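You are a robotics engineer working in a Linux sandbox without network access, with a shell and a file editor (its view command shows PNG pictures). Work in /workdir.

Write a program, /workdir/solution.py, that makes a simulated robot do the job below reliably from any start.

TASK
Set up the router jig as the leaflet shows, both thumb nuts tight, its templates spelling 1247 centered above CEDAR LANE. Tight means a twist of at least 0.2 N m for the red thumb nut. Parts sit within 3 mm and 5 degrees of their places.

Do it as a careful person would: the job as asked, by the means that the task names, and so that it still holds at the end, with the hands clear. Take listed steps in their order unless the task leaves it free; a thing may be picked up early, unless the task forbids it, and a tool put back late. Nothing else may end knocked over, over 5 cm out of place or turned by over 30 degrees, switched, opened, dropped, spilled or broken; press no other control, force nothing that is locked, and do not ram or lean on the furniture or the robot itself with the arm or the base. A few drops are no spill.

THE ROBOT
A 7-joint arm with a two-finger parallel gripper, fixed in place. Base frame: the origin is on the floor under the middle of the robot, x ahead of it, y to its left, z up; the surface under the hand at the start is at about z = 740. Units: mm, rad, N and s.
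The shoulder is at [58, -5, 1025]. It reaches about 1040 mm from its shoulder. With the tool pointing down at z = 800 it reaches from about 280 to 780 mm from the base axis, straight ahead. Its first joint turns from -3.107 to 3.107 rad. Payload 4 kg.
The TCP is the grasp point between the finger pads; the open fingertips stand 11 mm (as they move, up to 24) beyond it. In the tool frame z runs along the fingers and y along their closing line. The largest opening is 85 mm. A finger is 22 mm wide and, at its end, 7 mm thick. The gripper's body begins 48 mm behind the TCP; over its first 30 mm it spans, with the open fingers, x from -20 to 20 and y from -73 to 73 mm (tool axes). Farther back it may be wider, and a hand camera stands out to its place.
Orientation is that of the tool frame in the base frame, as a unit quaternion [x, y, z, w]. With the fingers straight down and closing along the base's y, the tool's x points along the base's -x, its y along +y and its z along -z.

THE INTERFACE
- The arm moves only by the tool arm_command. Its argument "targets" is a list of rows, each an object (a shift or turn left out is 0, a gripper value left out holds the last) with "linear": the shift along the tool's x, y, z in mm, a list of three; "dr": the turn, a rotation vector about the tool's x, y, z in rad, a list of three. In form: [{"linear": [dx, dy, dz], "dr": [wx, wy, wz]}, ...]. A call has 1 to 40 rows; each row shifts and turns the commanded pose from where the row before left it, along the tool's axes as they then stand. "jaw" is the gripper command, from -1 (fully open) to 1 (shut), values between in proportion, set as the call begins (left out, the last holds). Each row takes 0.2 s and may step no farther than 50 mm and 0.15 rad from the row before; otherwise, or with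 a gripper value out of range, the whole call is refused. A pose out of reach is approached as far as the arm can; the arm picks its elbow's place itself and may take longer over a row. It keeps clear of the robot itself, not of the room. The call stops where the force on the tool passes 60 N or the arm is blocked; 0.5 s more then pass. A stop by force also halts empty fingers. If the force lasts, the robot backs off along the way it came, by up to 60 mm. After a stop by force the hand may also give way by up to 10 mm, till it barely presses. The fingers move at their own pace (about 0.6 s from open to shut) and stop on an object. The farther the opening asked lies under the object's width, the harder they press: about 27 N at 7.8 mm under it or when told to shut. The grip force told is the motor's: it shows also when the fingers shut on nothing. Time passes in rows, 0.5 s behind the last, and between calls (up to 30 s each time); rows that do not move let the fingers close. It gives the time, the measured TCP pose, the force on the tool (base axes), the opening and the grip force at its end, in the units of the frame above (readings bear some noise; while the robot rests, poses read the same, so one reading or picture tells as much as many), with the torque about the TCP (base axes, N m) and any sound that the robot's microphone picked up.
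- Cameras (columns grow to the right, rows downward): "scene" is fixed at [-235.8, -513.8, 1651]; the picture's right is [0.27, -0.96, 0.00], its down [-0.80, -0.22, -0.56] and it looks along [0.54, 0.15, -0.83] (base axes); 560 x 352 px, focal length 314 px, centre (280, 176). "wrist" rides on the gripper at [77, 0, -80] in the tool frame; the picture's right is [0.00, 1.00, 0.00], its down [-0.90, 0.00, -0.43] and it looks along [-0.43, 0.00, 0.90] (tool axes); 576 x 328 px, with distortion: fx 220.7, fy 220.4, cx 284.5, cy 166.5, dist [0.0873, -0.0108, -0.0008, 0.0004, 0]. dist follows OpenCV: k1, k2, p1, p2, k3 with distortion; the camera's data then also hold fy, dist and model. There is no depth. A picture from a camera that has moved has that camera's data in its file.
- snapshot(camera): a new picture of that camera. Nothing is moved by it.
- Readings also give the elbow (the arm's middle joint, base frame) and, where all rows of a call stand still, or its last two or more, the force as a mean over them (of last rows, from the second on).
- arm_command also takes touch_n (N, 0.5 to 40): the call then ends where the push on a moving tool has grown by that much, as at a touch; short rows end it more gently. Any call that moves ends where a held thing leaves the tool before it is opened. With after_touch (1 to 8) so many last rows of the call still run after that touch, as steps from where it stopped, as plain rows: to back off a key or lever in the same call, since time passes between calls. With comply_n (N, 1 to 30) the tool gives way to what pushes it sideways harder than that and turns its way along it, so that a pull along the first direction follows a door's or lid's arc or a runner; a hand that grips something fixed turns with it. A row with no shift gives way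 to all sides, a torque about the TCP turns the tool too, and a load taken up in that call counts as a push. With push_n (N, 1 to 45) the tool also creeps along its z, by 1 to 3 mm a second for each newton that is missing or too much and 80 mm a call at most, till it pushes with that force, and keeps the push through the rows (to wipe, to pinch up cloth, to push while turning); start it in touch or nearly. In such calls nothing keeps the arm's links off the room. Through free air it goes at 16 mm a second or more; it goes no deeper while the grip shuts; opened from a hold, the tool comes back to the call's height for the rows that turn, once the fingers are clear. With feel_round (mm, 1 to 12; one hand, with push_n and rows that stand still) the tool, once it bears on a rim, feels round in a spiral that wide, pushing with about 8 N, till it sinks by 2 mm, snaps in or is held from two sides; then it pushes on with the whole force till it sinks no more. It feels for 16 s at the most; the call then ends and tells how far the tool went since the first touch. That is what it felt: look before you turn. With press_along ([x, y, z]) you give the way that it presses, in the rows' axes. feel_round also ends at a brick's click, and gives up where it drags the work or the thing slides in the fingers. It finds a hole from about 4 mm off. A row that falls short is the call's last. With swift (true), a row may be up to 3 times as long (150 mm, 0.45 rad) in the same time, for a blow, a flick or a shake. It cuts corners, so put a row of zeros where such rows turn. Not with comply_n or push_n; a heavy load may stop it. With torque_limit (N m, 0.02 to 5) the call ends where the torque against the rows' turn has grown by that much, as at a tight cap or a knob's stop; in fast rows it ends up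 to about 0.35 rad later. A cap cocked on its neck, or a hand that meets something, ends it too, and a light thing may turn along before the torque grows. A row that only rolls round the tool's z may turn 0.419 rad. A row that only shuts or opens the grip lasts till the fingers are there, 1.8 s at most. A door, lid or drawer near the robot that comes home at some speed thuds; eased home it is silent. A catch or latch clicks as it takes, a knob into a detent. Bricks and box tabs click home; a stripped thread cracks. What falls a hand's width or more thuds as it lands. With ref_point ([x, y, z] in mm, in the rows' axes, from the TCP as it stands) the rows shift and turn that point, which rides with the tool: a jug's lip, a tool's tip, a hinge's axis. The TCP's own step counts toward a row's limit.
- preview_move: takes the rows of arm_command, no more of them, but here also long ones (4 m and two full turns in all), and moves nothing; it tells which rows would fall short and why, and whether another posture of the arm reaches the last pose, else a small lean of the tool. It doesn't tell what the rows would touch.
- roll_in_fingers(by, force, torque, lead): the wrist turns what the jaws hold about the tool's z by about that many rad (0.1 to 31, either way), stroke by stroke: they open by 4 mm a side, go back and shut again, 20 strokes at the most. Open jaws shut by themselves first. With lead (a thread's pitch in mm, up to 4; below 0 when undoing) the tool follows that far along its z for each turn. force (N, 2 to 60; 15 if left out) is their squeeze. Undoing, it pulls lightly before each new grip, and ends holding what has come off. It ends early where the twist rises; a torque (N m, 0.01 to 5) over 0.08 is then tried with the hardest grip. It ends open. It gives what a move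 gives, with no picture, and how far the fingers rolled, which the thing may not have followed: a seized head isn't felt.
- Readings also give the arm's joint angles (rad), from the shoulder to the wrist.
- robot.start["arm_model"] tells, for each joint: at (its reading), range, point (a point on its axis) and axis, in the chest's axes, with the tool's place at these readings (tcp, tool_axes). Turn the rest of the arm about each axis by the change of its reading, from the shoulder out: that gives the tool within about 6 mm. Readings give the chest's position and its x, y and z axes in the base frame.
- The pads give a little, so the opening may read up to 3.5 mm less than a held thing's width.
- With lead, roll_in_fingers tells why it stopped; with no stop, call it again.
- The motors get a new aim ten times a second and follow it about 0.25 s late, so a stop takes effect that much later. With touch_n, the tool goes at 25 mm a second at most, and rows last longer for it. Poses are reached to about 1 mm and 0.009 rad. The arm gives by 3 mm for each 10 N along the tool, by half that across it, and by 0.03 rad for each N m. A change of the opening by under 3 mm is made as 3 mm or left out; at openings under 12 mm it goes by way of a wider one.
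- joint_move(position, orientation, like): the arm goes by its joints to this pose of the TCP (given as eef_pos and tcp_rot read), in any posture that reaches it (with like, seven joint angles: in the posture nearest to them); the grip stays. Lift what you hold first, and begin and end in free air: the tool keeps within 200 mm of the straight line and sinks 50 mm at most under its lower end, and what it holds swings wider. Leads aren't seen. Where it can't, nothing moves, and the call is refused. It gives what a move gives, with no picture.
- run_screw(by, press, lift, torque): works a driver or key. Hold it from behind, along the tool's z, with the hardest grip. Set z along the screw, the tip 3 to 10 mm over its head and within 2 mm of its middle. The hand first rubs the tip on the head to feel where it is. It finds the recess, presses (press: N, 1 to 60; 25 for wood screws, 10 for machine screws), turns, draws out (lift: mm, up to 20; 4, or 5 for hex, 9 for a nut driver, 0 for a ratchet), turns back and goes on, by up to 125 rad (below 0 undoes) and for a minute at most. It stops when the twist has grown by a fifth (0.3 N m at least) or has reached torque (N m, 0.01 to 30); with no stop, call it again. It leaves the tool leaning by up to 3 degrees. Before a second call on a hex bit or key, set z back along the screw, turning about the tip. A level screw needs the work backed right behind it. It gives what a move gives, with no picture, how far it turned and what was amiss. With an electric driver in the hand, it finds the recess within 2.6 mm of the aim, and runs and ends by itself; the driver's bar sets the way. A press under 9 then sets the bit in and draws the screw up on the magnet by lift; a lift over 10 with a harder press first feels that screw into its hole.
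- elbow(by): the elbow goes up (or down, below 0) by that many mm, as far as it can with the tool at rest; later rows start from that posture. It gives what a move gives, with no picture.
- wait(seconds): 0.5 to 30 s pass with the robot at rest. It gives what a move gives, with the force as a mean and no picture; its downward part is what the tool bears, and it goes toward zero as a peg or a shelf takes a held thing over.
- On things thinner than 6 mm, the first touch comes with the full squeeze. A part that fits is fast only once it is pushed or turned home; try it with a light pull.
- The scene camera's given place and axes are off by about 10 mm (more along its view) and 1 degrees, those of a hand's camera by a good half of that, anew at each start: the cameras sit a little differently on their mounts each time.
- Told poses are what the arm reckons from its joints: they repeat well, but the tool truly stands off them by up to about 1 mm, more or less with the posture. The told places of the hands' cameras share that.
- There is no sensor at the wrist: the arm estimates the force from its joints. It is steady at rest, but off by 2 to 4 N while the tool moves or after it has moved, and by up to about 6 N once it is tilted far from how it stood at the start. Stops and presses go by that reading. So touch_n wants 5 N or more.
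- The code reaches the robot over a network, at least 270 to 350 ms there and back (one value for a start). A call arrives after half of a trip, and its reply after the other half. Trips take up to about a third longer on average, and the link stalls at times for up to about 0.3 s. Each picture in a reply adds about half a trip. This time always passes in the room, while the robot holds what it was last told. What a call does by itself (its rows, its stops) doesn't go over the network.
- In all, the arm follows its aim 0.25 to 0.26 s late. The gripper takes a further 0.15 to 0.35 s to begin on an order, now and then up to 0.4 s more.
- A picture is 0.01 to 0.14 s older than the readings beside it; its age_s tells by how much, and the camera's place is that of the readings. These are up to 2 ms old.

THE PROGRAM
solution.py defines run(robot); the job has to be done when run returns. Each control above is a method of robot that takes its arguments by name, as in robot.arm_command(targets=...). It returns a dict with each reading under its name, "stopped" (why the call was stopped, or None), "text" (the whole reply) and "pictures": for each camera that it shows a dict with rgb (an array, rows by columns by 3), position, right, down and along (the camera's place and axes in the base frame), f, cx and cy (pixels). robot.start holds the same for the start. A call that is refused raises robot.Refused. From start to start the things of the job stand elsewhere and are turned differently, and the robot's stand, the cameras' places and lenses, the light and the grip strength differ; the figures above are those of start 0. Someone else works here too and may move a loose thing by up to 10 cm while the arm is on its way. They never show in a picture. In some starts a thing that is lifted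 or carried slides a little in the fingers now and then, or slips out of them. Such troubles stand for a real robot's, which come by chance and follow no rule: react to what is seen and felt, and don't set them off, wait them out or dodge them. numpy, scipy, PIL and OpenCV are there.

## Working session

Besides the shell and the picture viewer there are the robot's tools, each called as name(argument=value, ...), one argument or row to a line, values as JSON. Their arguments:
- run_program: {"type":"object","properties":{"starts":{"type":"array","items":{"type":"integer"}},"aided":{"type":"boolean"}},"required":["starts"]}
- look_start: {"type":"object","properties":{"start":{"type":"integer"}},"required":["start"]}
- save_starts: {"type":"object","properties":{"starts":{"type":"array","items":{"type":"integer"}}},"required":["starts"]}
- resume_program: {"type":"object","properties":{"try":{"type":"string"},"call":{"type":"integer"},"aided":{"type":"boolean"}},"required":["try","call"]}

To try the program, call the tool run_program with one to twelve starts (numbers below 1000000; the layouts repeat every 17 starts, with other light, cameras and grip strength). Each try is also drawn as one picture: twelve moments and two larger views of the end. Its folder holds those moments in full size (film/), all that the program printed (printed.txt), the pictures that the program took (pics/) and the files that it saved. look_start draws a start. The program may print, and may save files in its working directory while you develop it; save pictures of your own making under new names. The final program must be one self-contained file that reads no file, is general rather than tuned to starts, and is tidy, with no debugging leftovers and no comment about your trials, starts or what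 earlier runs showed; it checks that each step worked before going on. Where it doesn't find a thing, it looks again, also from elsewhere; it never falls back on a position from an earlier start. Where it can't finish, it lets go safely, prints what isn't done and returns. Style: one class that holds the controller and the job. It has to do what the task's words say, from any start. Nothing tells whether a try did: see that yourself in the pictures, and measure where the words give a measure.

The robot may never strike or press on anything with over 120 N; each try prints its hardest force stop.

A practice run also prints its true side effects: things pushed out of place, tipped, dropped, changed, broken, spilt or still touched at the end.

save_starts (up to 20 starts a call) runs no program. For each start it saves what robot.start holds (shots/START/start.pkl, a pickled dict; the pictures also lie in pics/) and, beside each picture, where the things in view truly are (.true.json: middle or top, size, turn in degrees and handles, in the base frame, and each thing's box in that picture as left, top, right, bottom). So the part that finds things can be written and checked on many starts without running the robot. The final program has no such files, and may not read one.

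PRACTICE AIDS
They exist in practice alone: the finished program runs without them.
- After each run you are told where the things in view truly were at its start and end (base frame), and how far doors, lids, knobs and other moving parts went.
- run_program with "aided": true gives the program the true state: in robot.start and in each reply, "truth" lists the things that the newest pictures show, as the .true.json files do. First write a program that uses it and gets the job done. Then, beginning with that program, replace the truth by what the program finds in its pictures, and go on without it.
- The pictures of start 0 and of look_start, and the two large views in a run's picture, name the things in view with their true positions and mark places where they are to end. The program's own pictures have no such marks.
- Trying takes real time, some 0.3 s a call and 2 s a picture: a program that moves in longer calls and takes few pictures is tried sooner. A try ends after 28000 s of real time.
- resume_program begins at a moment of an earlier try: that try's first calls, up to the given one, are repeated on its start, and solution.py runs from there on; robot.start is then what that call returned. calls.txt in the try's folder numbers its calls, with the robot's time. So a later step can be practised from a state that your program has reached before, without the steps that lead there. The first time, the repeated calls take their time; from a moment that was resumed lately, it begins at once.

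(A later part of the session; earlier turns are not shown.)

```bash
cd /workdir && cat src/c_vision.py
```

```text
    # ------------------------------------------------------------------------------------ pictures

    def view_of(self, picture, opening=None):
        """A picture with its lens and pose; one from the hand also knows the tool's pose and opening."""
        told = frame(picture["position"], squared_up([picture[k] for k in ("right", "down", "along")]))
        lens = (picture["f"], picture.get("fy", picture["f"]), picture["cx"], picture["cy"])
        image = cv2.GaussianBlur(np.minimum(np.asarray(picture["rgb"], np.float32) * self.balance, 255), (0, 0), 0.5)
        tool = None if opening is None else told @ inverse(self.mount)
        return Record(image=image, lens=lens, dist=picture.get("dist", np.zeros(5)), told=told, tool=tool,
                      opening=opening, stray=np.eye(4))

    def set_balance(self, view):
        """Take the commonest colour in a view, that of the bench, as grey from now on."""
        pixels = cv2.blur(view.image, (5, 5))[::4, ::4].reshape(-1, 3)
        hues = np.log(pixels[(pixels.min(1) > 20) & (pixels.max(1) < 245)])
        hues -= hues.mean(1, keepdims=True)
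        cast = np.zeros(3)
        for scale in np.geomspace(0.2, 0.04, 12):
            cast = np.average(hues, 0, np.exp(-0.5 * (norm(hues - cast) / scale) ** 2))
        balance = self.balance * np.exp(-cast)
        balance = np.float32(balance / balance.min())
        view.image, self.balance = np.minimum(view.image * balance / self.balance, 255), balance
        return view

    def eye(self, view):
        return view.told if view.tool is None else view.told @ self.mount_error @ view.stray

    def project(self, view, points, eye=None):
        local = carry(inverse(self.eye(view) if eye is None else eye), points)
        x, y = np.moveaxis(np.clip(local[..., :2] / np.maximum(local[..., 2:], 1e-3), -1.6, 1.6), -1, 0)
        k1, k2, p1, p2, k3 = view.dist
        fx, fy, cx, cy = view.lens
        r = x * x + y * y
        gain = 1 + r * (k1 + r * (k2 + r * k3))
        return np.stack([fx * (x * gain + 2 * p1 * x * y + p2 * (r + 2 * x * x)) + cx,
                         fy * (y * gain + p1 * (r + 2 * y * y) + 2 * p2 * x * y) + cy], -1)

    def in_sight(self, view, points):
        """Which points lie in the picture and are not hidden by the hand."""
        pixels = self.project(view, points)
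        seen = np.all((pixels > 2) & (pixels < np.array(view.image.shape[1::-1]) - 3), -1)
        if view.tool is not None:
            eye = (self.mount @ self.mount_error)[:3, 3]
            rays = (carry(inverse(view.tool), points) - eye + 1e-9).astype(np.float32)
            slack = 0.0 if self.calibrated else 8.0
            for low, high in hand_boxes(view.opening):
                a, b = (low - slack - eye) / rays, (high + slack - eye) / rays
                enter, leave = np.minimum(a, b).max(-1), np.maximum(a, b).min(-1)
                seen &= (enter > leave) | (enter > 1) | (leave < 0)
        return seen

    @staticmethod
    def sample(view, pixels):
        where = pixels.astype(np.float32).reshape(-1, pixels.shape[-2], 2)
        colours = cv2.remap(view.image, where, None, cv2.INTER_CUBIC, borderMode=cv2.BORDER_REPLICATE)
        return np.maximum(colours, 0).reshape(*pixels.shape[:-1], 3)

    def colours(self, view, points):
        """The colours that the view shows at a grid of points, and which of them are in sight."""
        return self.sample(view, self.project(view, points)), self.in_sight(view, points)

    # ------------------------------------------------------------------------------- fitting edges

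    def match_edges(self, kind, pose, view, reach):
        """Find a thing's edges within reach pixels of where the pose puts them.

        Gives each edge's offset in pixels, how far to trust it, and how a small twist of the thing or of
        the camera would move it.
        """
        def pixel(local):
            return self.project(view, carry(pose, local))

        form, to_eye = SHAPES[kind], inverse(self.eye(view)) @ pose
        edges = edges_in_view(kind, inverse(to_eye)[:3, 3])
        for margin in (-1.5, 1.5):
            edges = edges[self.in_sight(view, carry(pose, edges[:, :3] + margin * edges[:, 3:6]))]
        if not len(edges):
            return np.zeros((0, 15))
        points, normals, sort = edges[:, :3], edges[:, 3:6], edges[:, 6]
        centres = pixel(points)
        slopes = np.stack([pixel(points + 0.01 * axis) - centres for axis in np.eye(3)], -1) / 0.01
        along = np.einsum("nij,nj->ni", slopes, np.cross((0, 0, 1.0), normals))
        along /= np.maximum(norm(along), 1e-9)[:, None]
        across = along[:, ::-1] * (1, -1)
        across *= np.sign(np.einsum("ni,nij,nj->n", across, slopes, normals))[:, None]
        gains = np.einsum("ni,nij->nj", across, slopes)

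        # Where the wall below a rim shows, the top stands out by being brighter; a sliver of wall blurs the edge.
        wall = np.where(sort == RIM, -gains[:, 2] * form.thick, 0)
        tint = np.select([(sort == PEG)[:, None, None], ((sort == HOLE) | (wall > 3))[:, None, None]],
                         [np.array(form.peg_tint), 0.5], form.tint)
        steps = np.arange(-reach - 1, reach + 1.01, 0.25)
        line = centres[:, None] + across[:, None] * steps[:, None]
        width = np.where(sort == RIM, 1.2, 0.4)[:, None, None] * along[:, None]
        profile = sum(self.sample(view, line + k * width) for k in (-1, 0, 1)) / 3
        fall = np.einsum("nsc,nkc->nsk", profile[:, :-4] - profile[:, 4:], tint).max(-1)
        steps = steps[2:-2]
        peaks = (fall[:, 1:-1] >= fall[:, :-2]) & (fall[:, 1:-1] > fall[:, 2:])
        merit = np.where(peaks, fall[:, 1:-1], 0) * np.exp(-0.5 * (steps[1:-1] / reach) ** 2)
        best, each = merit.argmax(1) + 1, np.arange(len(points))
        before, top, after = (fall[each, best + k] for k in (-1, 0, 1))
        offset = steps[best] + 0.125 * (before - after) / np.minimum(before - 2 * top + after, -1e-6)
        strength = np.where(merit.max(1) > 1.0, top, 0.0)
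        trust = strength ** 2 / (strength ** 2 + 36) * np.select([sort == HOLE, wall > 3, wall > 0.4], [20, 2, .2], 5)
        seen_gains = gains @ to_eye[:3, :3].T
        return np.c_[np.where(strength > 0, offset, 9.0), trust, sort, gains, np.cross(points, gains),
                     -seen_gains, -np.cross(carry(to_eye, points), seen_gains)]

    def fit(self, kind, pose, views, reaches=(5, 3, 2, 1.5), spread=(20, 20, 5, .3, .3, .5)):
        """Fit a thing to its edges in the views; spread is how far each of its six freedoms may be off.

        Each sort of edge may also seem swollen or shrunk. Gives the pose, the share of each sort of edge
        that agrees with it, as a score the share of the outline in the worst view, and the last linear system.
        """
        start, stiffness = pose, 1 / np.square([*spread, .3, .3, .3])
        for reach in reaches:
            matches = [self.match_edges(kind, pose, view, reach) for view in views]
            found = np.vstack(matches)
            if len(found) < 12:
                return Record(pose=pose, shares=np.zeros(3), score=0.0, sure=False, match=0.0)
            offset, trust, sorts = found[:, 0], found[:, 1], found[:, 2:3] == (RIM, HOLE, PEG)
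            slopes = np.c_[found[:, 3:9], sorts]
            gone = inverse(start) @ pose
            gone, step = np.r_[gone[:3, 3], turn_of(gone), 0, 0, 0], np.zeros(9)
            for scale in np.geomspace(reach, max(0.35, reach / 6), 6):
                weight = trust / (1 + ((offset - slopes @ step) / scale) ** 2) ** 2
                system = (slopes.T * weight) @ slopes + np.diag(stiffness)
                step = np.linalg.solve(system, (slopes.T * weight) @ offset - stiffness * gone)
            pose = pose @ frame(step[:3], step[3:6])
        rest = offset - slopes @ step
        agree, outline = np.abs(rest) < 0.7, sorts[:, RIM if SHAPES[kind].faces else PEG]
        sources = np.repeat(np.arange(len(views)), [len(match) for match in matches])
        scores = [agree[some].mean() for some in (outline & (sources == k) for k in range(len(views))) if some.sum() > 9]
        shares, score = agree @ sorts.astype(float) / np.maximum(sorts.sum(0), 1), min(scores, default=0.0)
        return Record(pose=pose, shares=shares, score=score, sure=score > 0.45 or shares[HOLE] > 0.75,
                      match=np.mean(np.exp(-2 * rest ** 2)), rest=rest, weight=weight, slopes=slopes,
                      camera_slopes=found[:, 9:], system=system, sources=sources)

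    def fit_nut(self, middle, views):
        """Fit a nut that stands, leans, or lies on its rim or on its head."""
        lies = [(0, 0), (np.pi, 0), *product((np.pi / 4, np.pi / 2), np.arange(8) * np.pi / 4)]
        fits = [self.fit("thumb nut", flat(*middle, yaw) @ frame(turn=(0, tilt, 0)) @ flat(z=THICK / 2), views,
                         (10, 6, 4, 3, 2, 1.5), (20, 20, 10, .2, .2, .01)) for tilt, yaw in lies]
        return max(fits, key=lambda fitted: fitted.match + 0.05 * fitted.pose[2, 2])

    def measure(self, kind, pose, views):
        """Fit a part that lies by itself, and most likely level."""
        if kind == "thumb nut":
            rough = self.fit_nut(carry(pose, (0, 0, -THICK / 2)), views)
        else:
            rough = self.fit(kind, pose, views, (8, 6, 4, 3, 2), (20, 20, 10, .2, .2, .3))
        pose, level = levelled(kind, rough.pose)
        return self.fit(kind, pose, views, (2, 1.5), (5, 5, 5, *np.where(level[::-1], .0003, .1), .1))

    # ------------------------------------------------------------------------------- finding parts

    def plan_view(self, view, height, pixel=1.0):
        """The level plane at that height as the view shows it: its points, colours and what is in sight."""
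        eye = self.eye(view)
        above = eye[2, 3] - height
        middle = eye[:2, 3] + eye[:2, 2] * 0.5 * above
        span = np.arange(-1.25 * above, 1.25 * above, pixel)
        points = grid(middle[0] + span, middle[1] + span, height)
        seen = self.in_sight(view, points[::3, ::3]).astype(np.uint8)
        seen = cv2.erode(np.kron(seen, np.ones((3, 3), np.uint8))[:len(span), :len(span)], np.ones((5, 5)))
        return Record(points=points, image=self.sample(view, self.project(view, points)), seen=seen > 0)

    @staticmethod
    def dark_spots(plan, radius, least=0.15):
        """Round dark spots of about that radius: their places, and the colours around them."""
        smooth = cv2.GaussianBlur(plan.image, (0, 0), 0.8)
        bright = smooth.max(-1) + 6
        shifts = np.round(ring((0, 0), radius + 1.7, 8)[0][:, :2]).astype(int)
        around = np.sort([np.roll(bright, shift, (0, 1)) for shift in shifts], 0)[1]
        depth = np.where(plan.seen, 1 - cv2.GaussianBlur(bright, (0, 0), radius / 2.5) / around, 0)
        rows, columns = np.nonzero((depth > least) & (depth == cv2.dilate(depth, np.ones((7, 7)))))
        size = len(bright)
        colours = np.median([smooth[(rows + r) % size, (columns + c) % size] for r, c in shifts], 0)
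        return plan.points[rows, columns], colours.reshape(-1, 3)

    @staticmethod
    def hole_pairs(spots, kind, slack):
        """The level poses that put a part's two end holes on two of the spots."""
        first, last = np.array(SHAPES[kind].holes, float)[[0, -1]]
        gaps = norm(spots[:, None] - spots[None])
        own = np.arctan2(*(last - first)[::-1])
        return [flat(*(spots[i] + spots[j]) / 2, np.arctan2(*(spots[j] - spots[i])[1::-1]) - own)
                for i, j in np.argwhere(np.triu(np.abs(gaps - norm(last - first)) < slack))]

    def read_glyph(self, kind, pose, view):
        """The sign on a template: how well it matches, the sign, and the template's upright pose."""
        colours, seen = self.colours(view, carry(pose, FACE_POINTS))
        if seen.mean() < 0.7:
            return 0.0, None, pose
        bright = colours.max(-1)
        face = (bright / (cv2.blur(cv2.dilate(bright, np.ones((13, 13))), (13, 13)) + 1))[seen]
        face = (face - face.mean()) / (face.std() + 1e-6)
        readings = [(float(np.mean(face * (model[seen] - model[seen].mean())) / model[seen].std()), sign, pose @ turn)
                    for sign in GLYPHS if sign.isdigit() == (kind == "digit")
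                    for model, turn in ((FACES[sign], np.eye(4)), (FACES[sign][::-1, ::-1], HALF_TURN))]
        return max(readings, key=lambda reading: reading[0])

    def find_templates(self, view, plan):
        spots, colours = self.dark_spots(plan, SHAPES["digit"].bore)
        warmth = (colours[:, 0] - colours[:, 2]) / (colours.max(1) + 1)
        found = []
        for kind, which in (("digit", warmth < -0.15), ("letter", warmth > 0.3)):
            guesses = [self.read_glyph(kind, pose, view) for pose in self.hole_pairs(spots[which], kind, 8)]
            for (match, _, guess), tilt in product(sorted(guesses, key=lambda guess: -guess[0]), (0, .35, -.35)):
                if match > 0.3 + abs(tilt) / 2 and all(norm(guess[:2, 3] - other.pose[:2, 3]) > 25 for other in found):
                    fitted = self.fit(kind, guess @ frame(turn=(0, tilt, 0)), [view], (4, 4, 3, 2, 1.5), (20, 20, 12, .3, .3, .5))
                    match, sign, pose = self.read_glyph(kind, fitted.pose, view)
                    if match > 0.75 and fitted.score > 0.4:
                        found.append(Record(kind=kind, sign=sign, pose=pose, score=match, view=view))
        return found

    def find_strips(self, kinds, views, plans):
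        """The rails or clamp bars in the views, found by their end holes and tried by their edges."""
        def grey(colours):
            return np.ptp(colours, axis=-1) < 0.25 * (colours.max(-1) + 10)

        form, spots = SHAPES[kinds[0]], []
        for view, plan in zip(views, plans):
            places, colours = self.dark_spots(plan, form.bore, 0.3)
            spots += [Record(place=place, view=view, off=norm(place - self.eye(view)[:3, 3]))
                      for place in places[grey(colours)]]
        spots = [spot for spot in spots if not any(
            other.off < spot.off and other.view is not spot.view and norm(other.place - spot.place) < 6 for other in spots)]
        found, reach = [], form.holes[-1][0]
        for guess in self.hole_pairs(np.reshape([spot.place for spot in spots], (-1, 3)), kinds[0], reach / 6):
            line = carry(guess, grid(np.linspace(-reach, reach, 40), [0.0]))
            ends = [min(spots, key=lambda spot: norm(spot.place - end)).view for end in line[0, [0, -1]]]
            ends = ends[:1] if ends[0] is ends[1] else ends
            if np.mean(np.concatenate([grey(colours[seen]) for colours, seen in
                                       (self.colours(view, line) for view in ends)])) < 0.8:
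                continue
            for kind in kinds:
                fitted = self.fit(kind, guess, ends, (5, 4, 3, 2, 1.5), (20, 20, 20, .1, .15, .5))
                if fitted.score > 0.5 and np.all(fitted.shares >= ((0, .65, .4) if kind in RAILS else (0, .8, 0))):
                    found.append(Record(kind=kind, sign=None, pose=fitted.pose, score=fitted.shares.sum()))
        return found

    def find_nuts(self, view, plan):
        red, green, blue = np.moveaxis(plan.image, -1, 0)
        mask = np.uint8((red > 1.5 * green + 10) & (np.abs(green - blue) < 0.2 * (red - green)) & plan.seen)
        _, _, boxes, middles = cv2.connectedComponentsWithStats(cv2.morphologyEx(mask, cv2.MORPH_OPEN, np.ones((5, 5))))
        found = []
        for box, middle in zip(boxes[1:], middles[1:]):
            if 250 < box[4] < 1500:
                fitted = self.fit_nut(plan.points[0, 0] + (*middle, 0), [view])
                if fitted.score > 0.6:
                    found.append(Record(kind="thumb nut", sign=None, pose=fitted.pose, score=fitted.match))
        return found

    def find_parts(self, views, levels):
        """The parts in the views whose tops lie near one of the levels, the best find for each."""
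        found, kept = [], []
        for level in levels:
            plans = [self.plan_view(view, level) for view in views]
            if self.count(self.placed, RAILS) < 3:
                found += self.find_strips(RAILS, views, plans)
            for view, plan in zip(views, plans):
                found += self.find_templates(view, plan) + self.find_nuts(view, plan)
                found += self.find_strips(("clamp bar",), [view], [plan])
        for part in sorted(found, key=lambda part: -part.score):
            if self.table < part.pose[2, 3] < self.table + 90 and not any(self.alike(part, other) for other in kept):
                kept.append(Record(kind=part.kind, sign=part.sign, pose=levelled(part.kind, part.pose)[0]))
        return kept

    @staticmethod
    def alike(part, other):
        """Whether two finds may be of one thing."""
        kin = part.kind == other.kind or {part.kind, other.kind} in (set(RAILS), set(TEMPLATES))
        offset = carry(inverse(other.pose), part.pose[:3, 3])
        return kin and np.all(np.abs(offset) < (*np.divide(SHAPES[other.kind].size, 2) + 2, 30))

    @staticmethod
    def count(parts, kinds):
        return sum(part.kind in kinds for part in parts)

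    def find_bed(self, view):
        """The bed's rough pose and how well it matches: a broad board of light wood on a green base."""
        span = np.arange(-1000, 1000, 5.0)
        colours, seen = self.colours(view, grid(span, span, TABLE_Z + JIG_HEIGHT))
        red, green, blue = np.moveaxis(colours * seen[..., None], -1, 0)
        wood = np.clip((red - blue) / np.median(view.image) - 0.2, 0, 0.3) / 0.3 * (green > 0.55 * red)
        base = np.clip((green - red) / (green + red + 10) - 0.04, 0, 0.06) / 0.06
        near = np.hypot(*np.meshgrid(span, span)) < 850
        best = (-1.0, None)
        for yaw in np.radians(np.arange(0, 180, 3)):
            x, y = np.abs(np.moveaxis(carry(flat(yaw=-yaw), grid(span[148:253], span[148:253])), -1, 0))[:2]
            board, beside = (x < 222) & (y < 70), (x < 240) & (y < 105) & ((x > 228) | (y > 80))
            board, beside = (np.float32(mask / mask.sum()) for mask in (board, beside))
            match = (cv2.filter2D(wood, -1, board - beside) + cv2.filter2D(base, -1, beside)) * near
            row, column = np.unravel_index(match.argmax(), match.shape)
            if match[row, column] > best[0]:
                best = (match[row, column], flat(span[column], span[row], TABLE_Z + JIG_HEIGHT, yaw))
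        match, pose = best
        return match, pose if pose[:2, 1] @ pose[:2, 3] > 0 else pose @ HALF_TURN

    # --------------------------------------------------------------------- calibrating the camera

    def calibrate(self, views):
        """Find how the hand camera truly sits, from templates that are seen from several sides."""
        groups = []
        for view in views:
            for part in self.find_templates(view, self.plan_view(view, self.table + MAT_HEIGHT + THICK)):
                group = next((g for g in groups if g[0].sign == part.sign and gap(g[0].pose, part.pose) < 55), None)
                groups.append([part]) if group is None else group.append(part)
        groups = [group for group in groups if len(group) > 2]
        if len(groups) < 4:
            raise Failed("too few templates are in sight to calibrate the camera")
        in_camera = [[(part.view.told, carry(inverse(self.eye(part.view)), holes_of(part))) for part in group]
                     for group in groups]

        def scatter(error):
            mount_error = frame(error[:3], error[3:] / 200)
            places = [np.array([carry(told @ mount_error, holes) for told, holes in finds]) for finds in in_camera]
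            return np.concatenate([(place - np.median(place, 0)).ravel() for place in places] + [error / 30])

        error = least_squares(scatter, np.zeros(6), loss="soft_l1").x
        firsts = [inverse(self.eye(group[0].view)) @ group[0].pose for group in groups]
        self.mount_error, self.calibrated = frame(error[:3], error[3:] / 200), True
        marks = [Record(kind=group[0].kind, pose=self.eye(group[0].view) @ first,
                        views=[part.view for part in group]) for group, first in zip(groups, firsts)]
        self.refine_mount(marks, (6, 4, 3), (3, 2), (2, 1.5))
        self.table = np.median([mark.pose[2, 3] for mark in marks]) - MAT_HEIGHT - THICK
        return marks

    def refine_mount(self, marks, *rounds):
        """Fit the camera's mount and the marks' poses to all their edges at once.

        Each view may also stray a little by itself, as the arm never stands just where it reckons.
        """
        views = list({id(view): view for mark in marks for view in mark.views}.values())
        stiffness = 1 / np.square([10, 10, 10, .05, .05, .05] + [.2, .2, .2, .0006, .0006, .0006] * len(views))
        for reaches in rounds:
            strays = np.ravel([np.zeros(6)] + [np.r_[view.stray[:3, 3], turn_of(view.stray)] for view in views])
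            system, pull = np.diag(stiffness), -stiffness * strays
            fits = [self.fit(mark.kind, mark.pose, mark.views, reaches) for mark in marks]
            for mark, fitted in zip(marks, fits):
                mark.pose = fitted.pose
                if fitted.score > 0.3:
                    shares = np.array([[True] + [view is other for other in views] for view in mark.views])
                    slopes = (shares[fitted.sources, :, None] * fitted.camera_slopes[:, None]).reshape(-1, len(pull))
                    shared = (slopes.T * fitted.weight) @ fitted.slopes
                    system += (slopes.T * fitted.weight) @ slopes - shared @ np.linalg.solve(fitted.system, shared.T)
                    pull += (slopes.T * fitted.weight) @ fitted.rest
            steps = [frame(step[:3], step[3:]) for step in np.linalg.solve(system, pull).reshape(-1, 6)]
            self.mount_error = self.mount_error @ steps[0]
            for view, step in zip(views, steps[1:]):
                view.stray = view.stray @ step
        if np.median([fitted.shares[HOLE] for fitted in fits]) < 0.75:
            raise Failed("the views do not agree on how the camera sits")
```

```bash
cd /workdir && cat src/d_move.py src/z_run.py
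```

```text
    # -------------------------------------------------------------------------------------- moving

    def call(self, control, **arguments):
        """Use one of the robot's controls; gives why it stopped, if it did."""
        self.state = getattr(self.robot, control)(**arguments)
        return self.state["stopped"]

    def tool(self):
        return frame(self.state["eef_pos"], Rotation.from_quat(self.state["tcp_rot"]).as_matrix())

    def bearing(self, pose):
        """The direction in which a pose lies from the arm's first joint, and its distance."""
        offset = (pose[:3, 3] - self.chest - self.arm["point"][0])[:2]
        return np.arctan2(offset[1], offset[0]), norm(offset)

    def chain(self, angles):
        """The tool's pose at these joint angles, and how each joint moves it."""
        moved, axes, points = frame(self.chest), [], []
        for axis, point, angle in zip(np.array(self.arm["axis"]), self.arm["point"], angles - self.arm["at"]):
            axes.append(moved[:3, :3] @ axis)
            points.append(carry(moved, point))
            moved = moved @ frame(point, axis * angle) @ frame(np.negative(point))
        tool = moved @ frame(self.arm["tcp"], squared_up(self.arm["tool_axes"]))
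        return tool, np.c_[np.cross(axes, tool[:3, 3] - points), axes]

    def posture(self, pose):
        """The joint angles that reach a pose with the elbow up, and how far they stay from their limits."""
        bearing = self.bearing(pose)[0]
        angles = np.array([bearing, 0.6, 0, 1.5, 0, 1.0, wrap(yaw_of(pose) - bearing)])
        free, scale = [0, 1, 3, 4, 5, 6], np.array([1, 1, 1, 300, 300, 300.0])
        for _ in range(30):
            tool, slopes = self.chain(angles)
            miss, slopes = np.r_[pose[:3, 3] - tool[:3, 3], turn_of(pose @ inverse(tool))] * scale, slopes[free] * scale
            if norm(miss) < 0.5:
                angles[6] = wrap(angles[6])
                low, high = np.transpose(self.arm["range"])
                return angles, min(*(angles - low), *(high - angles), angles[3] - 0.16)
            step = np.linalg.solve(slopes @ slopes.T + 25 * np.eye(6), slopes @ miss)
            angles[free] += step * min(1, 0.5 / np.abs(step).max())
        return angles, -1.0

    def near_leaflet(self, pose):
        x, y, z = carry(inverse(self.jig) @ pose, hand_points(WIDE_OPEN)).T
        return np.any((np.abs(x) < 260) & (y > 120 + 0.65 * (z + JIG_HEIGHT)))

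    def within_reach(self, pose):
        return not self.near_leaflet(pose) and self.posture(pose)[1] > 0.06

    def follow(self, poses, **options):
        """Move the tool through the poses, a row each; gives why it stopped, if it did."""
        for first in range(0, len(poses), 40):
            rows = []
            for pose in poses[first:first + 40]:
                step = inverse(self.aim) @ pose
                rows.append({"linear": step[:3, 3].tolist(), "dr": turn_of(step).tolist()})
                self.aim = frame(pose[:3, 3], squared_up(pose[:3, :3].T))
            stopped = self.call("arm_command", targets=rows, **options)
            if stopped or gap(self.aim, self.tool()) > 8:
                self.aim = self.tool()
                return stopped or "the arm fell short"
        return None

    def move(self, poses, **options):
        """Follow poses through free air."""
        stopped = self.follow(poses, **options)
        if stopped:
            raise Failed(f"a move was stopped: {stopped}")

    def set_opening(self, opening):
        self.follow([self.aim], jaw=1 - 2 * opening / WIDE_OPEN)

    def clearance(self, pose, opening):
        """How far the hand and what it holds are above the height at which they pass over everything."""
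        points = hand_points(round(opening))
        if self.held:
            points = np.vstack([points, corners_of(Record(kind=self.held.kind, pose=self.held.grip))])
        return carry(pose, points)[:, 2].min() - self.jig[2, 3] - CRUISE

    def inward(self, pose):
        """The way from a pose to the middle of the arm's range."""
        bearing, reach = self.bearing(pose)
        return np.sign(520 - reach) * np.array([np.cos(bearing), np.sin(bearing), 0])

    def raised(self, pose, opening, clearance=0.0):
        """The pose lifted to that clearance, and drawn in as far as the arm needs to reach it."""
        lifted = nudged(pose, (0, 0, max(0.0, clearance - self.clearance(pose, opening))))
        drawn = (nudged(lifted, shift * self.inward(pose)) for shift in range(0, 150, 6))
        return next((pose for pose in drawn if self.posture(pose)[1] > 0.03), lifted)

    def travel(self, goal, opening=None):
        """Go up, across and down to the goal; empty fingers take the given opening once they are up."""
        jaw = {"jaw": 1 - 2 * opening / WIDE_OPEN} if opening and abs(opening - self.state["width"]) > 2 else {}
        narrowest = min(self.state["width"], opening or WIDE_OPEN)
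        start, end = self.raised(self.aim, narrowest), self.raised(goal, narrowest)
        turns = self.posture(end)[0] - self.state["joint angles"]
        across = between(start, end, 35)
        straight = (gap(start, end) < 300 and np.abs(turns[[0, 2, 4, 6]]).max() < 0.45
                    and not any(self.near_leaflet(pose) for pose in across[:-1]))
        first, last = (start, end) if straight else self.swing_ends(start, end, narrowest)
        up, down = route(self.aim, start, first), route(last, end, goal)
        if up and (jaw or not straight):
            self.move(up[:-1])
            up = []
        if straight:
            self.move(up + across + [end] * bool(down) + down[:-1], **jaw)
        else:
            self.go_by_joints(last)
            if down or jaw:
                self.move(down[:-1] or [goal], **jaw)

    def swing_ends(self, start, end, opening):
        """Where a move by joints has to begin and end to pass the leaflet and not to sag onto anything."""
        for back in (0, 50, 100, 200):
            ends = [self.raised(nudged(pose, -self.jig[:3, 1] * np.clip((inverse(self.jig) @ pose)[1, 3] + 100, 0, back)),
                                opening) for pose in (start, end)]
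            first = self.posture(ends[0])[0] if back else self.state["joint angles"]
            way = [self.chain(angles)[0] for angles in np.linspace(first, self.posture(ends[1])[0], 12)]
            if not any(self.near_leaflet(pose) for pose in way[1:-1]):
                break
        heights = [self.clearance(pose, opening) for pose in way]
        sag = (np.linspace(heights[0], heights[-1], 12) - heights).max()
        return [self.raised(pose, opening, sag) for pose in ends]

    def go_by_joints(self, goal):
        first, last = self.state["joint angles"], self.posture(goal)[0]
        try:
            stopped = self.call("joint_move", position=goal[:3, 3].tolist(), like=last.tolist(),
                                orientation=Rotation.from_matrix(goal[:3, :3]).as_quat().tolist())
        except self.robot.Refused:
            way = np.linspace(first, last, int(np.abs(last - first).sum() / 0.05) + 3)[1:-1]
            stopped = self.follow([self.chain(angles)[0] for angles in way] + [goal])
        self.aim = self.tool() if stopped else goal
        if stopped:
            raise Failed(f"a move was stopped: {stopped}")

    def settle(self, goal, arm, tolerance):
        """Bring the tool to the goal so that points at that arm from it are within tolerance, as seen from above.

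        The robot ends each move a little off and ignores very short ones, so it goes aside and comes anew.
        """
        turn_errors, shift_errors = [], []
        for _ in range(20):
            turn, shift = turn_of(self.tool() @ inverse(goal)), self.tool()[:3, 3] - goal[:3, 3]
            if abs(turn[2]) * arm > tolerance or norm(turn) > 0.012:
                turn_errors.append(turn_of(self.tool() @ inverse(self.aim)))
                turned = nudged(goal, turn=-np.sum(turn_errors, 0) / (len(turn_errors) + 2))
                aside = nudged(turned, turn=(0, 0, 0.025))
                self.move(between(self.aim, aside, 10) + [aside, turned])
            elif norm(shift[:2]) > tolerance or abs(shift[2]) > 1.5:
                shift_errors.append(self.tool()[:3, 3] - self.aim[:3, 3])
                shifted = frame(goal[:3, 3] - np.sum(shift_errors, 0) / (len(shift_errors) + 2), self.aim[:3, :3])
                self.move([nudged(shifted, aside) for aside in ((4, 0, 2), (4, 0, 2), (0, 4, 2), (0, 4, 2), (0, 0, 0))])
            else:
                return

    # ------------------------------------------------------------------------------------- looking

    def snapshot(self):
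        reply = self.robot.snapshot(camera="wrist")
        return self.view_of(reply["pictures"]["wrist"], self.state["width"])

    def look(self, point, height, heading, lean=0.2, back=0.0):
        """A view from that height over a point, or from as near as the arm gets.

        The camera is on the hand's side toward heading and stands back along that line; lean lifts it.
        """
        for shift, turn in product((0, 40, 80, 130, 200), (0, np.pi, np.pi / 2, -np.pi / 2)):
            turned = flat(yaw=heading + turn) @ FINGERS_DOWN @ frame(turn=(0, lean, 0))
            place = carry(flat(*point, heading + turn), (back, 0, height)) + shift * self.inward(frame(point))
            goal = frame(place - carry(turned, (self.mount @ self.mount_error)[:3, 3]), turned[:3, :3])
            goal = nudged(goal, (0, 0, max(0.0, -self.clearance(goal, WIDE_OPEN))))
            if self.within_reach(goal):
                self.travel(goal, WIDE_OPEN)
                return self.snapshot()
        raise Failed("a place to look from is out of reach")

    def look_over(self, x, y, z, height, heading, **options):
        """The same, for a point and heading in the jig's frame."""
        return self.look(carry(self.jig, (x, y, z)), height, yaw_of(self.jig) + heading, **options)

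    def note(self, views, *levels):
        """Bring the list of loose parts up to date with the views."""
        def plain(point):
            return any(self.in_sight(view, point + [(8, 8, 0), (8, -8, 0), (-8, 8, 0), (-8, -8, 0)]).all()
                       and norm((point - self.eye(view)[:3, 3])[:2]) < 0.8 * (self.eye(view)[2, 3] - point[2])
                       for view in views)

        found = [part for part in self.find_parts(views, levels or (self.table + 20, self.table + 55))
                 if not any(self.alike(part, other) and part.sign == other.sign for other in self.placed)]
        self.loose = found + [old for old in self.loose if not any(self.alike(old, part) for part in found)
                              and not all(plain(hole) for hole in holes_of(old))]

    def look_twice(self, part, height):
        """Views from over the two ends of a rail, or from over either side of a smaller part."""
        heading = yaw_of(self.aim) + wrap(2 * (yaw_of(part.pose) - yaw_of(self.aim))) / 2
        sides = carry(flat(*part.pose[:3, 3], self.bearing(part.pose)[0]), [(0, -45, 0), (0, 45, 0)])
        points = sorted(holes_of(part) if part.kind in RAILS else sides, key=lambda point: norm(point - self.aim[:3, 3]))
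        return [self.look(point, height, heading) for point in points]

    def look_around(self, part):
        """See where a part has got to."""
        self.note(self.look_twice(part, FAR))

    def find_jig(self):
        """Find the bed, first where the scene camera shows it and then all around; gives a view from above it."""
        scene = self.set_balance(self.view_of(self.robot.snapshot(camera="scene")["pictures"]["scene"]))
        around = [flat(yaw=turn) @ flat(450, 0, TABLE_Z + JIG_HEIGHT, -np.pi / 2) for turn in (0, -.8, -1.6, .8, 1.6)]
        for guess in [self.find_bed(scene)[1]] + around:
            for _ in range(2):
                self.jig = guess
                overview = self.set_balance(self.look_over(0, 0, 0, FAR + 40, np.pi / 2))
                match, guess = self.find_bed(overview)
                if match < 0.5:
                    break
                if gap(guess, self.jig) < 100:
                    self.jig = guess
                    return overview
        raise Failed("the jig is nowhere to be seen")

    def survey(self, rise):
        """Find the jig, calibrate the hand camera over the templates, and list the loose parts.

        All views are taken rise higher than usual.
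        """
        self.mount_error, self.calibrated, self.table = np.eye(4), False, TABLE_Z
        overview, views, wide, ends = self.find_jig(), [], [], []
        for side in (-1, 1):
            out, x, z = np.pi * (side < 0), side * 365, rise - 20
            wide += [self.look_over(side * far, y, z, FAR, out) for far, y in ((190, -150), (340, -80), (470, -20))]
            views += [wide[-2], self.look_over(x, -65, z, 230, np.pi / 2 - side * 0.6, lean=0.6, back=-40),
                      self.look_over(x, -65, z, NEAR, np.pi / 2, lean=-0.1, back=50),
                      self.look_over(x, -65, z, 190, out + np.pi, lean=0.4)]
            ends += [self.look_over(x, 0, rise, NEAR, out + np.pi) for x in (side * POST_X, -side * POST_X)]
        marks = self.calibrate(views)
        self.jig = self.fit("bed", self.find_bed(overview)[1], [overview], (12, 8, 5, 3, 2), LEVEL).pose
        self.refine_mount(marks + [Record(kind="bed", pose=self.jig, views=ends)], (5, 3, 2), (2, 1.5), (1.5,))
        fitted = self.fit("bed", self.jig, ends, spread=LEVEL)
        if fitted.score < 0.6:
            raise Failed("the bed is not where it seemed to be")
        self.jig = fitted.pose
        self.note(wide + views[1:4] + views[5:], self.table + 21)



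def run(robot):
    RouterJigJob(robot).work()
```

```bash
cd /workdir && cat src/e_job.py
```

```text
    # --------------------------------------------------------------------------- choosing a grip

    def room(self, points, others):
        """The least distance from the points to the table, the bed and the other parts."""
        least = points[:, 2].min() - self.table + 3
        for other in others + [Record(kind="bed", pose=self.jig)]:
            local, boxes = carry(inverse(other.pose), points), BOXES[other.kind]
            local = local[np.all((local > boxes[:, 0].min(0) - 6) & (local < boxes[:, 1].max(0) + 6), 1), None]
            if len(local):
                least = min(least, np.maximum(boxes[:, 0] - local, local - boxes[:, 1]).max(-1).min())
        return least

    def wrist_turn(self, tool, other):
        """How far the wrist turns between two poses of the tool."""
        return abs(wrap(yaw_of(tool) - self.bearing(tool)[0]) - wrap(yaw_of(other) - self.bearing(other)[0]))

    def best_end(self, part, way, places, others):
        """Of the places, the handiest to which a grip can bring a part among the others, and its cost."""
        hold, options = inverse(uprighted(between_pads(inverse(way.hold), part.kind))), []
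        for place in places:
            tool = place @ hold
            swing = norm(turn_of(place @ inverse(part.pose))) if part.kind in RAILS else 0.0
            cost = 0.25 * self.wrist_turn(part.pose @ way.hold, tool) + 3 * swing
            options.append((cost + 0.2 * abs(wrap(yaw_of(tool) - self.bearing(tool)[0])), place, tool))
        for cost, place, tool in sorted(options, key=lambda option: option[0]):
            if self.within_reach(tool) and self.within_reach(nudged(tool, (0, 0, 40))):
                if self.room(carry(tool, hand_points(way.width + 7)), others) > 0.5:
                    return cost, place
        return DETOUR, None

    def plan(self, part, target):
        """Choose a grip, and the pose to bring the part to; none if it has to be set aside and taken anew."""
        places = [target @ flat(yaw=turn) for turn in like_turns(part.kind)]
        others = [other for other in self.loose + self.placed if other is not part and gap(other.pose, part.pose) < 350]
        tipped = part.kind == "thumb nut" and part.pose[2, 2] < 0.85
        best = Record(cost=np.inf)
        for way in tipped_grips(part) if tipped else (grip_on(part, choice) for choice in GRIPS[part.kind]):
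            if way.cost > best.cost:
                break
            tool = part.pose @ way.hold
            way.cost += (0.8 * (GRIP_DEPTH - way.depth) + 0.25 * self.wrist_turn(self.aim, tool)
                         + 0.1 * max(0.0, abs(carry(inverse(self.jig) @ tool, (100, 0, -90))[0]) - 520)
                         + 5 * sum(gap(tool, tried) < 30 and abs(tool[:3, 1] @ tried[:3, 1]) > 0.9 for tried in self.blocked))
            if way.cost > best.cost or way.depth < 3:
                continue
            way.cost += 3 * max(0.0, 2 - self.room(carry(tool, hand_points(way.opening)), others))
            if way.cost < best.cost and self.within_reach(tool) and self.within_reach(tool @ frame((0, 0, -HOVER))):
                extra, way.target = (0.0, None) if way.aside else self.best_end(part, way, places, self.placed)
                way.cost += extra + 4 * max(0.0, 0.25 - self.posture(tool)[1])
                best = min(best, way, key=lambda option: option.cost)
        if best.cost == np.inf:
            raise Failed("the arm does not reach it")
        return best

    # ---------------------------------------------------------------------------- handling a part

    def find(self, kind, sign, near):
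        """The nearest loose part of that kind; if none is known the bench is searched, and again from elsewhere."""
        views, stops = [], [(x, y + shift, -20, height, heading)
                            for shift, height, heading in ((0, FAR, np.pi / 2), (-40, 200, 0))
                            for y, way in ((-150, 1), (30, -1), (-280, 1)) for x in way * np.linspace(-520, 520, 9)]
        while stops and not any((part.kind, part.sign) == (kind, sign) for part in self.loose):
            with suppress(*self.troubles):
                views = views[-4 * (kind in RAILS) or len(views):] + [self.look_over(*stops.pop(0))]
                self.note(views)
        return min((part for part in self.loose if (part.kind, part.sign) == (kind, sign)), default=None,
                   key=lambda part: gap(part.pose, near))

    def update(self, part, fitted, view):
        """Take a loose part's pose from a fit; if that shows it to be gone, see where it has got to."""
        if not fitted.sure or (part.sign and self.read_glyph(part.kind, fitted.pose, view)[1] != part.sign):
            self.loose = [other for other in self.loose if other is not part]
            self.look_around(part)
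            raise Failed("it is no longer where it was")
        part.pose = fitted.pose

    def locate(self, part):
        """Measure a loose part from two sides, and its neighbours with it."""
        views = self.look_twice(part, NEAR)
        self.update(part, self.measure(part.kind, part.pose, views), views[-1])
        self.note(views, part.pose[2, 3])
        self.loose = [other for other in self.loose if not (self.alike(other, part) and other.sign == part.sign)] + [part]

    def approach(self, part, way):
        """Bring the open fingers round a part, after a last look at it."""
        self.travel(part.pose @ way.hold @ frame((0, 0, -HOVER)), way.opening)
        view = self.snapshot()
        self.update(part, self.fit(part.kind, part.pose, [view], (6, 4, 3, 2, 1.5), (5, 5, .03, .0003, .0003, .1)), view)
        grasp = part.pose @ way.hold
        self.move(between(self.aim, grasp @ frame((0, 0, -THICK - PIN_HEIGHT)), 15))
        if self.follow(between(self.aim, nudged(self.aim, grasp[:3, 3] - self.tool()[:3, 3]), 3), touch_n=TOUCH):
            short = gap(self.tool(), grasp)
            self.follow(between(self.aim, self.aim @ frame((0, 0, -2))))
            if short > min(3.0, way.depth - 2):
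                self.blocked.append(grasp)
                raise Failed("the fingers met something")

    def pick(self, part, way):
        """Grip a loose part and lift it."""
        self.approach(part, way)
        self.set_opening(0)
        if not -4 < self.state["width"] - way.width < 2.5:
            self.set_opening(way.opening)
            self.blocked.append(self.aim)
            raise Failed("the fingers did not close on it")
        grip = between_pads(inverse(self.tool()) @ part.pose, part.kind)
        self.held = Record(kind=part.kind, sign=part.sign, grip=grip, way=way)
        self.loose = [other for other in self.loose if other is not part]
        self.vacated.append(flat(*part.pose[:3, 3], yaw_of(part.pose)))
        clear = nudged(self.aim, (0, 0, 15))
        self.move(between(self.aim, clear, 5) + between(clear, self.raised(clear, way.width)))

    def in_hand(self):
        """The held part, where it is now."""
        return Record(kind=self.held.kind, sign=self.held.sign, pose=self.tool() @ self.held.grip)

    def holding(self):
        return self.state["width"] > self.held.way.width - 4

    def check_grip(self):
        """See how the held part lies in the fingers."""
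        held, round_one = self.held, self.held.kind == "thumb nut"
        if not self.holding():
            raise Failed("it slipped out of the fingers")
        view = self.snapshot()
        spread = (1, .5, .7, .0003, .05, .0003) if round_one else (3, .5, 2, .0003, .05, .005)
        fitted = self.fit(held.kind, view.tool @ held.grip, [view], (8, 5, 3, 2, 1.5), spread)
        if not fitted.sure:
            raise Failed("it is not seen in the fingers")
        held.grip = between_pads(inverse(view.tool) @ fitted.pose, held.kind, 0.5)

    def release(self):
        """Open the fingers and lift them off the part."""
        self.loose.append(self.in_hand())
        width, self.held = self.held.way.width, None
        self.set_opening(width + 7)
        self.move(between(self.aim, nudged(self.aim, (0, 0, 40)), 10))

    def lower(self, depth):
        """Go down that far, or till something is touched."""
        self.follow(between(self.aim, nudged(self.aim, (0, 0, -depth)), 2.5), touch_n=TOUCH)

    def set_aside(self):
        """Lay the held part down where a part has lain before and there is room."""
        held = self.held
        margins = skin(BOXES[held.kind][0] + ((-12, -16, 5), (12, 16, 0)), 6)
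        for spot in self.vacated:
            places = [spot @ flat(yaw=turn) for turn in (like_turns(held.kind) if held.kind in RAILS else ANY_TURN)]
            places = [place for place in places if self.room(carry(place, margins), self.loose + self.placed) > 0]
            way = Record(hold=inverse(held.grip), width=held.way.width)
            place = self.best_end(self.in_hand(), way, places, self.loose + self.placed)[1]
            if place is not None:
                self.travel(place @ flat(z=20) @ inverse(uprighted(held.grip)))
                self.lower(place[2, 3] + 20 - THICK - self.table)
                return self.release()
        raise Failed("there is no room to put it down")

    def recover(self):
        """Put down what is still in the fingers, or see where it fell."""
        if self.holding():
            return self.set_aside()
        part, self.held = self.in_hand(), None
        self.look_around(part)

    # ---------------------------------------------------------------------------- fitting the parts

    def line_up(self, target, entry):
        """Hold the part just over the pegs that it is to go on, whose tops are entry above its underside."""
        over = target @ flat(z=entry + 5)
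        self.travel(over @ inverse(self.held.grip))
        self.check_grip()
        self.settle(over @ inverse(self.held.grip), np.abs(SHAPES[self.held.kind].holes).max(), 0.35)

    def feel_round(self, width):
        """Press down lightly and feel about for a way in."""
        self.call("arm_command", targets=[{}] * 10, push_n=10, feel_round=width,
                  press_along=(-self.tool()[2, :3]).tolist())
        self.aim = self.tool()

    def insert(self, target, entry, slack):
        """Lower the held part onto its pegs, feeling for them where it catches."""
        def left():
            return self.in_hand().pose[2, 3] - target[2, 3]

        self.line_up(target, entry)
        sunk, widths = np.inf, [2, 2, 3, 4]
        while widths:
            before = left()
            self.lower(before + 0.5) if sunk > 2 else self.feel_round(widths.pop(0))
            if left() > slack or not self.holding():
                self.check_grip()
            if left() < slack:
                return self.release()
            sunk = before - left()
        raise Failed("it does not go onto its pegs")

    @staticmethod
    def sits(part, target, slack):
        """Whether a part is seen to lie the right way round with its holes on their pegs, and not too high."""
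        holes = np.array([(*hole, 0) for hole in SHAPES[part.kind].holes])
        offsets = [carry(inverse(target) @ part.pose @ flat(yaw=turn), holes) - holes for turn in like_turns(part.kind)]
        return part.pose[2, 2] > 0.95 and any(norm(offset[:, :2]).max() < 2 and np.abs(offset[:, 2]).max() < slack + 1
                                              for offset in offsets)

    def bring(self, step, slack):
        """Get a part onto its pegs, and look to see that it is; what goes wrong on the way is done over."""
        trouble = "it does not sit on its pegs"
        for _ in range(20):
            try:
                if self.held:
                    self.recover()
                part = self.find(step.kind, step.sign, step.target)
                if part is None:
                    trouble = "it is nowhere to be seen"
                    break
                self.locate(part)
                if self.sits(part, step.target, slack):
                    return part
                self.pick(part, self.plan(part, step.target))
                if self.held.way.target is not None:
                    self.insert(self.held.way.target, step.entry, slack)
            except self.troubles as reason:
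                trouble = reason
        raise Failed(trouble)

    def turn_nut(self, nut):
        """Turn a nut that sits on its stud; gives whether it resists with the whole torque."""
        width = 2 * NUT_RADIUS
        grasp = (flat(*nut.pose[:3, 3], self.bearing(nut.pose)[0]) @ FINGERS_DOWN
                 @ frame((0, 0, GRIP_DEPTH - fingertip(width))))
        self.travel(grasp, width + 12)
        self.settle(grasp, NUT_RADIUS, 0.4)
        stops = []
        while len(stops) < 5 and not any(stops[:-1]):
            stops.append(self.call("roll_in_fingers", by=2 if any(stops) else 31, lead=THREAD_PITCH, torque=TIGHT))
        self.aim = self.tool()
        self.move(between(self.aim, nudged(self.aim, (0, 0, 40)), 10))
        return all(stop and "torque" in stop for stop in stops[-2:])

    def screw_on(self, step):
        """Set a nut on its stud and turn it till it is tight and seen to be down on its bar."""
        tight = False
        for _ in range(5):
            nut = self.bring(step, THREAD_LENGTH + SLACK)
            if tight and self.sits(nut, step.target, SLACK):
                return nut
            with suppress(*self.troubles):
                tight = self.turn_nut(nut)
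        raise Failed("it does not get tight")

    def install(self, step):
        step.part = self.screw_on(step) if step.kind == "thumb nut" else self.bring(step, SLACK)
        self.loose = [other for other in self.loose if other is not step.part]
        self.placed.append(step.part)
        self.blocked = []

    # -------------------------------------------------------------------------------------- the job

    def steps(self):
        """The parts in the leaflet's order: each one's place, and how far its pegs stand above its underside."""
        def step(kind, x, y, z, peg_top, yaw=0.0, sign=None):
            return Record(kind=kind, sign=sign, target=self.jig @ flat(x, y, z, yaw), part=None,
                          entry=peg_top - z + SHAPES[kind].thick)

        return ([step("wide rail", 0, 0, RAIL_TOP, STUD_TOP)]
                + [step("narrow rail", 0, y, RAIL_TOP, DOWEL_TOP) for y in (POST_Y, -POST_Y)]
                + [step("clamp bar", x, 0, RAIL_TOP + THICK, STUD_TOP, np.pi / 2) for x in (-POST_X, POST_X)]
                + [step("thumb nut", x, 0, RAIL_TOP + THICK + NUT_HEIGHT, STUD_TOP) for x in (-POST_X, POST_X)]
                + [step("digit" if sign.isdigit() else "letter", x, row * (POST_Y + PIN_Y) / 2, RAIL_TOP + THICK,
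                        RAIL_TOP + THICK, sign=sign) for word, row, first in WORDS for sign, x in zip(word, COLUMNS[first:])])

    def check_all(self, steps):
        """Look over the templates once more; one that does not sit is done again."""
        views = [self.look_over(x, 0, RAIL_TOP, NEAR + 30, np.pi / 2) for x in (-140, -50, 50, 140)]
        for step in steps:
            if step.sign:
                nearest = sorted(views, key=lambda view: gap(self.eye(view), step.target))[:2]
                fitted = self.measure(step.kind, step.part.pose, nearest)
                if not (fitted.sure and self.sits(Record(kind=step.kind, pose=fitted.pose), step.target, SLACK)):
                    self.placed = [other for other in self.placed if other is not step.part]
                    self.loose.append(step.part)
                    step.part = None
                    self.install(step)

    def stand_clear(self):
        """Put down whatever is held, and lift the hand away."""
        if self.held and self.holding():
            with suppress(*self.troubles):
                self.set_aside()
        if self.held and self.holding():
            with suppress(*self.troubles):
                self.lower(self.aim[2, 3] - self.table)
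                self.release()
        self.follow(between(self.aim, nudged(self.aim, (0, 0, max(0.0, self.table + 220 - self.aim[2, 3])))))

    def get_bearings(self):
        """Survey the bench, if need be again from other heights."""
        for rise in (0, 30):
            with suppress(*self.troubles):
                return self.survey(rise)
        return self.survey(-15)

    def work(self):
        steps = []
        try:
            self.get_bearings()
            steps = self.steps()
            for step in steps:
                self.install(step)
            self.check_all(steps)
        except self.troubles as trouble:
            left = ", ".join(f"{step.kind} {step.sign or ''}".strip() for step in steps if step.part is None)
            print(f"Stopped, as {trouble}. Not done: {left or ('the last check' if steps else 'the whole job')}.")
        else:
            print("The jig is set up: 1247 above CEDAR LANE, both nuts tight.")
        self.stand_clear()
```

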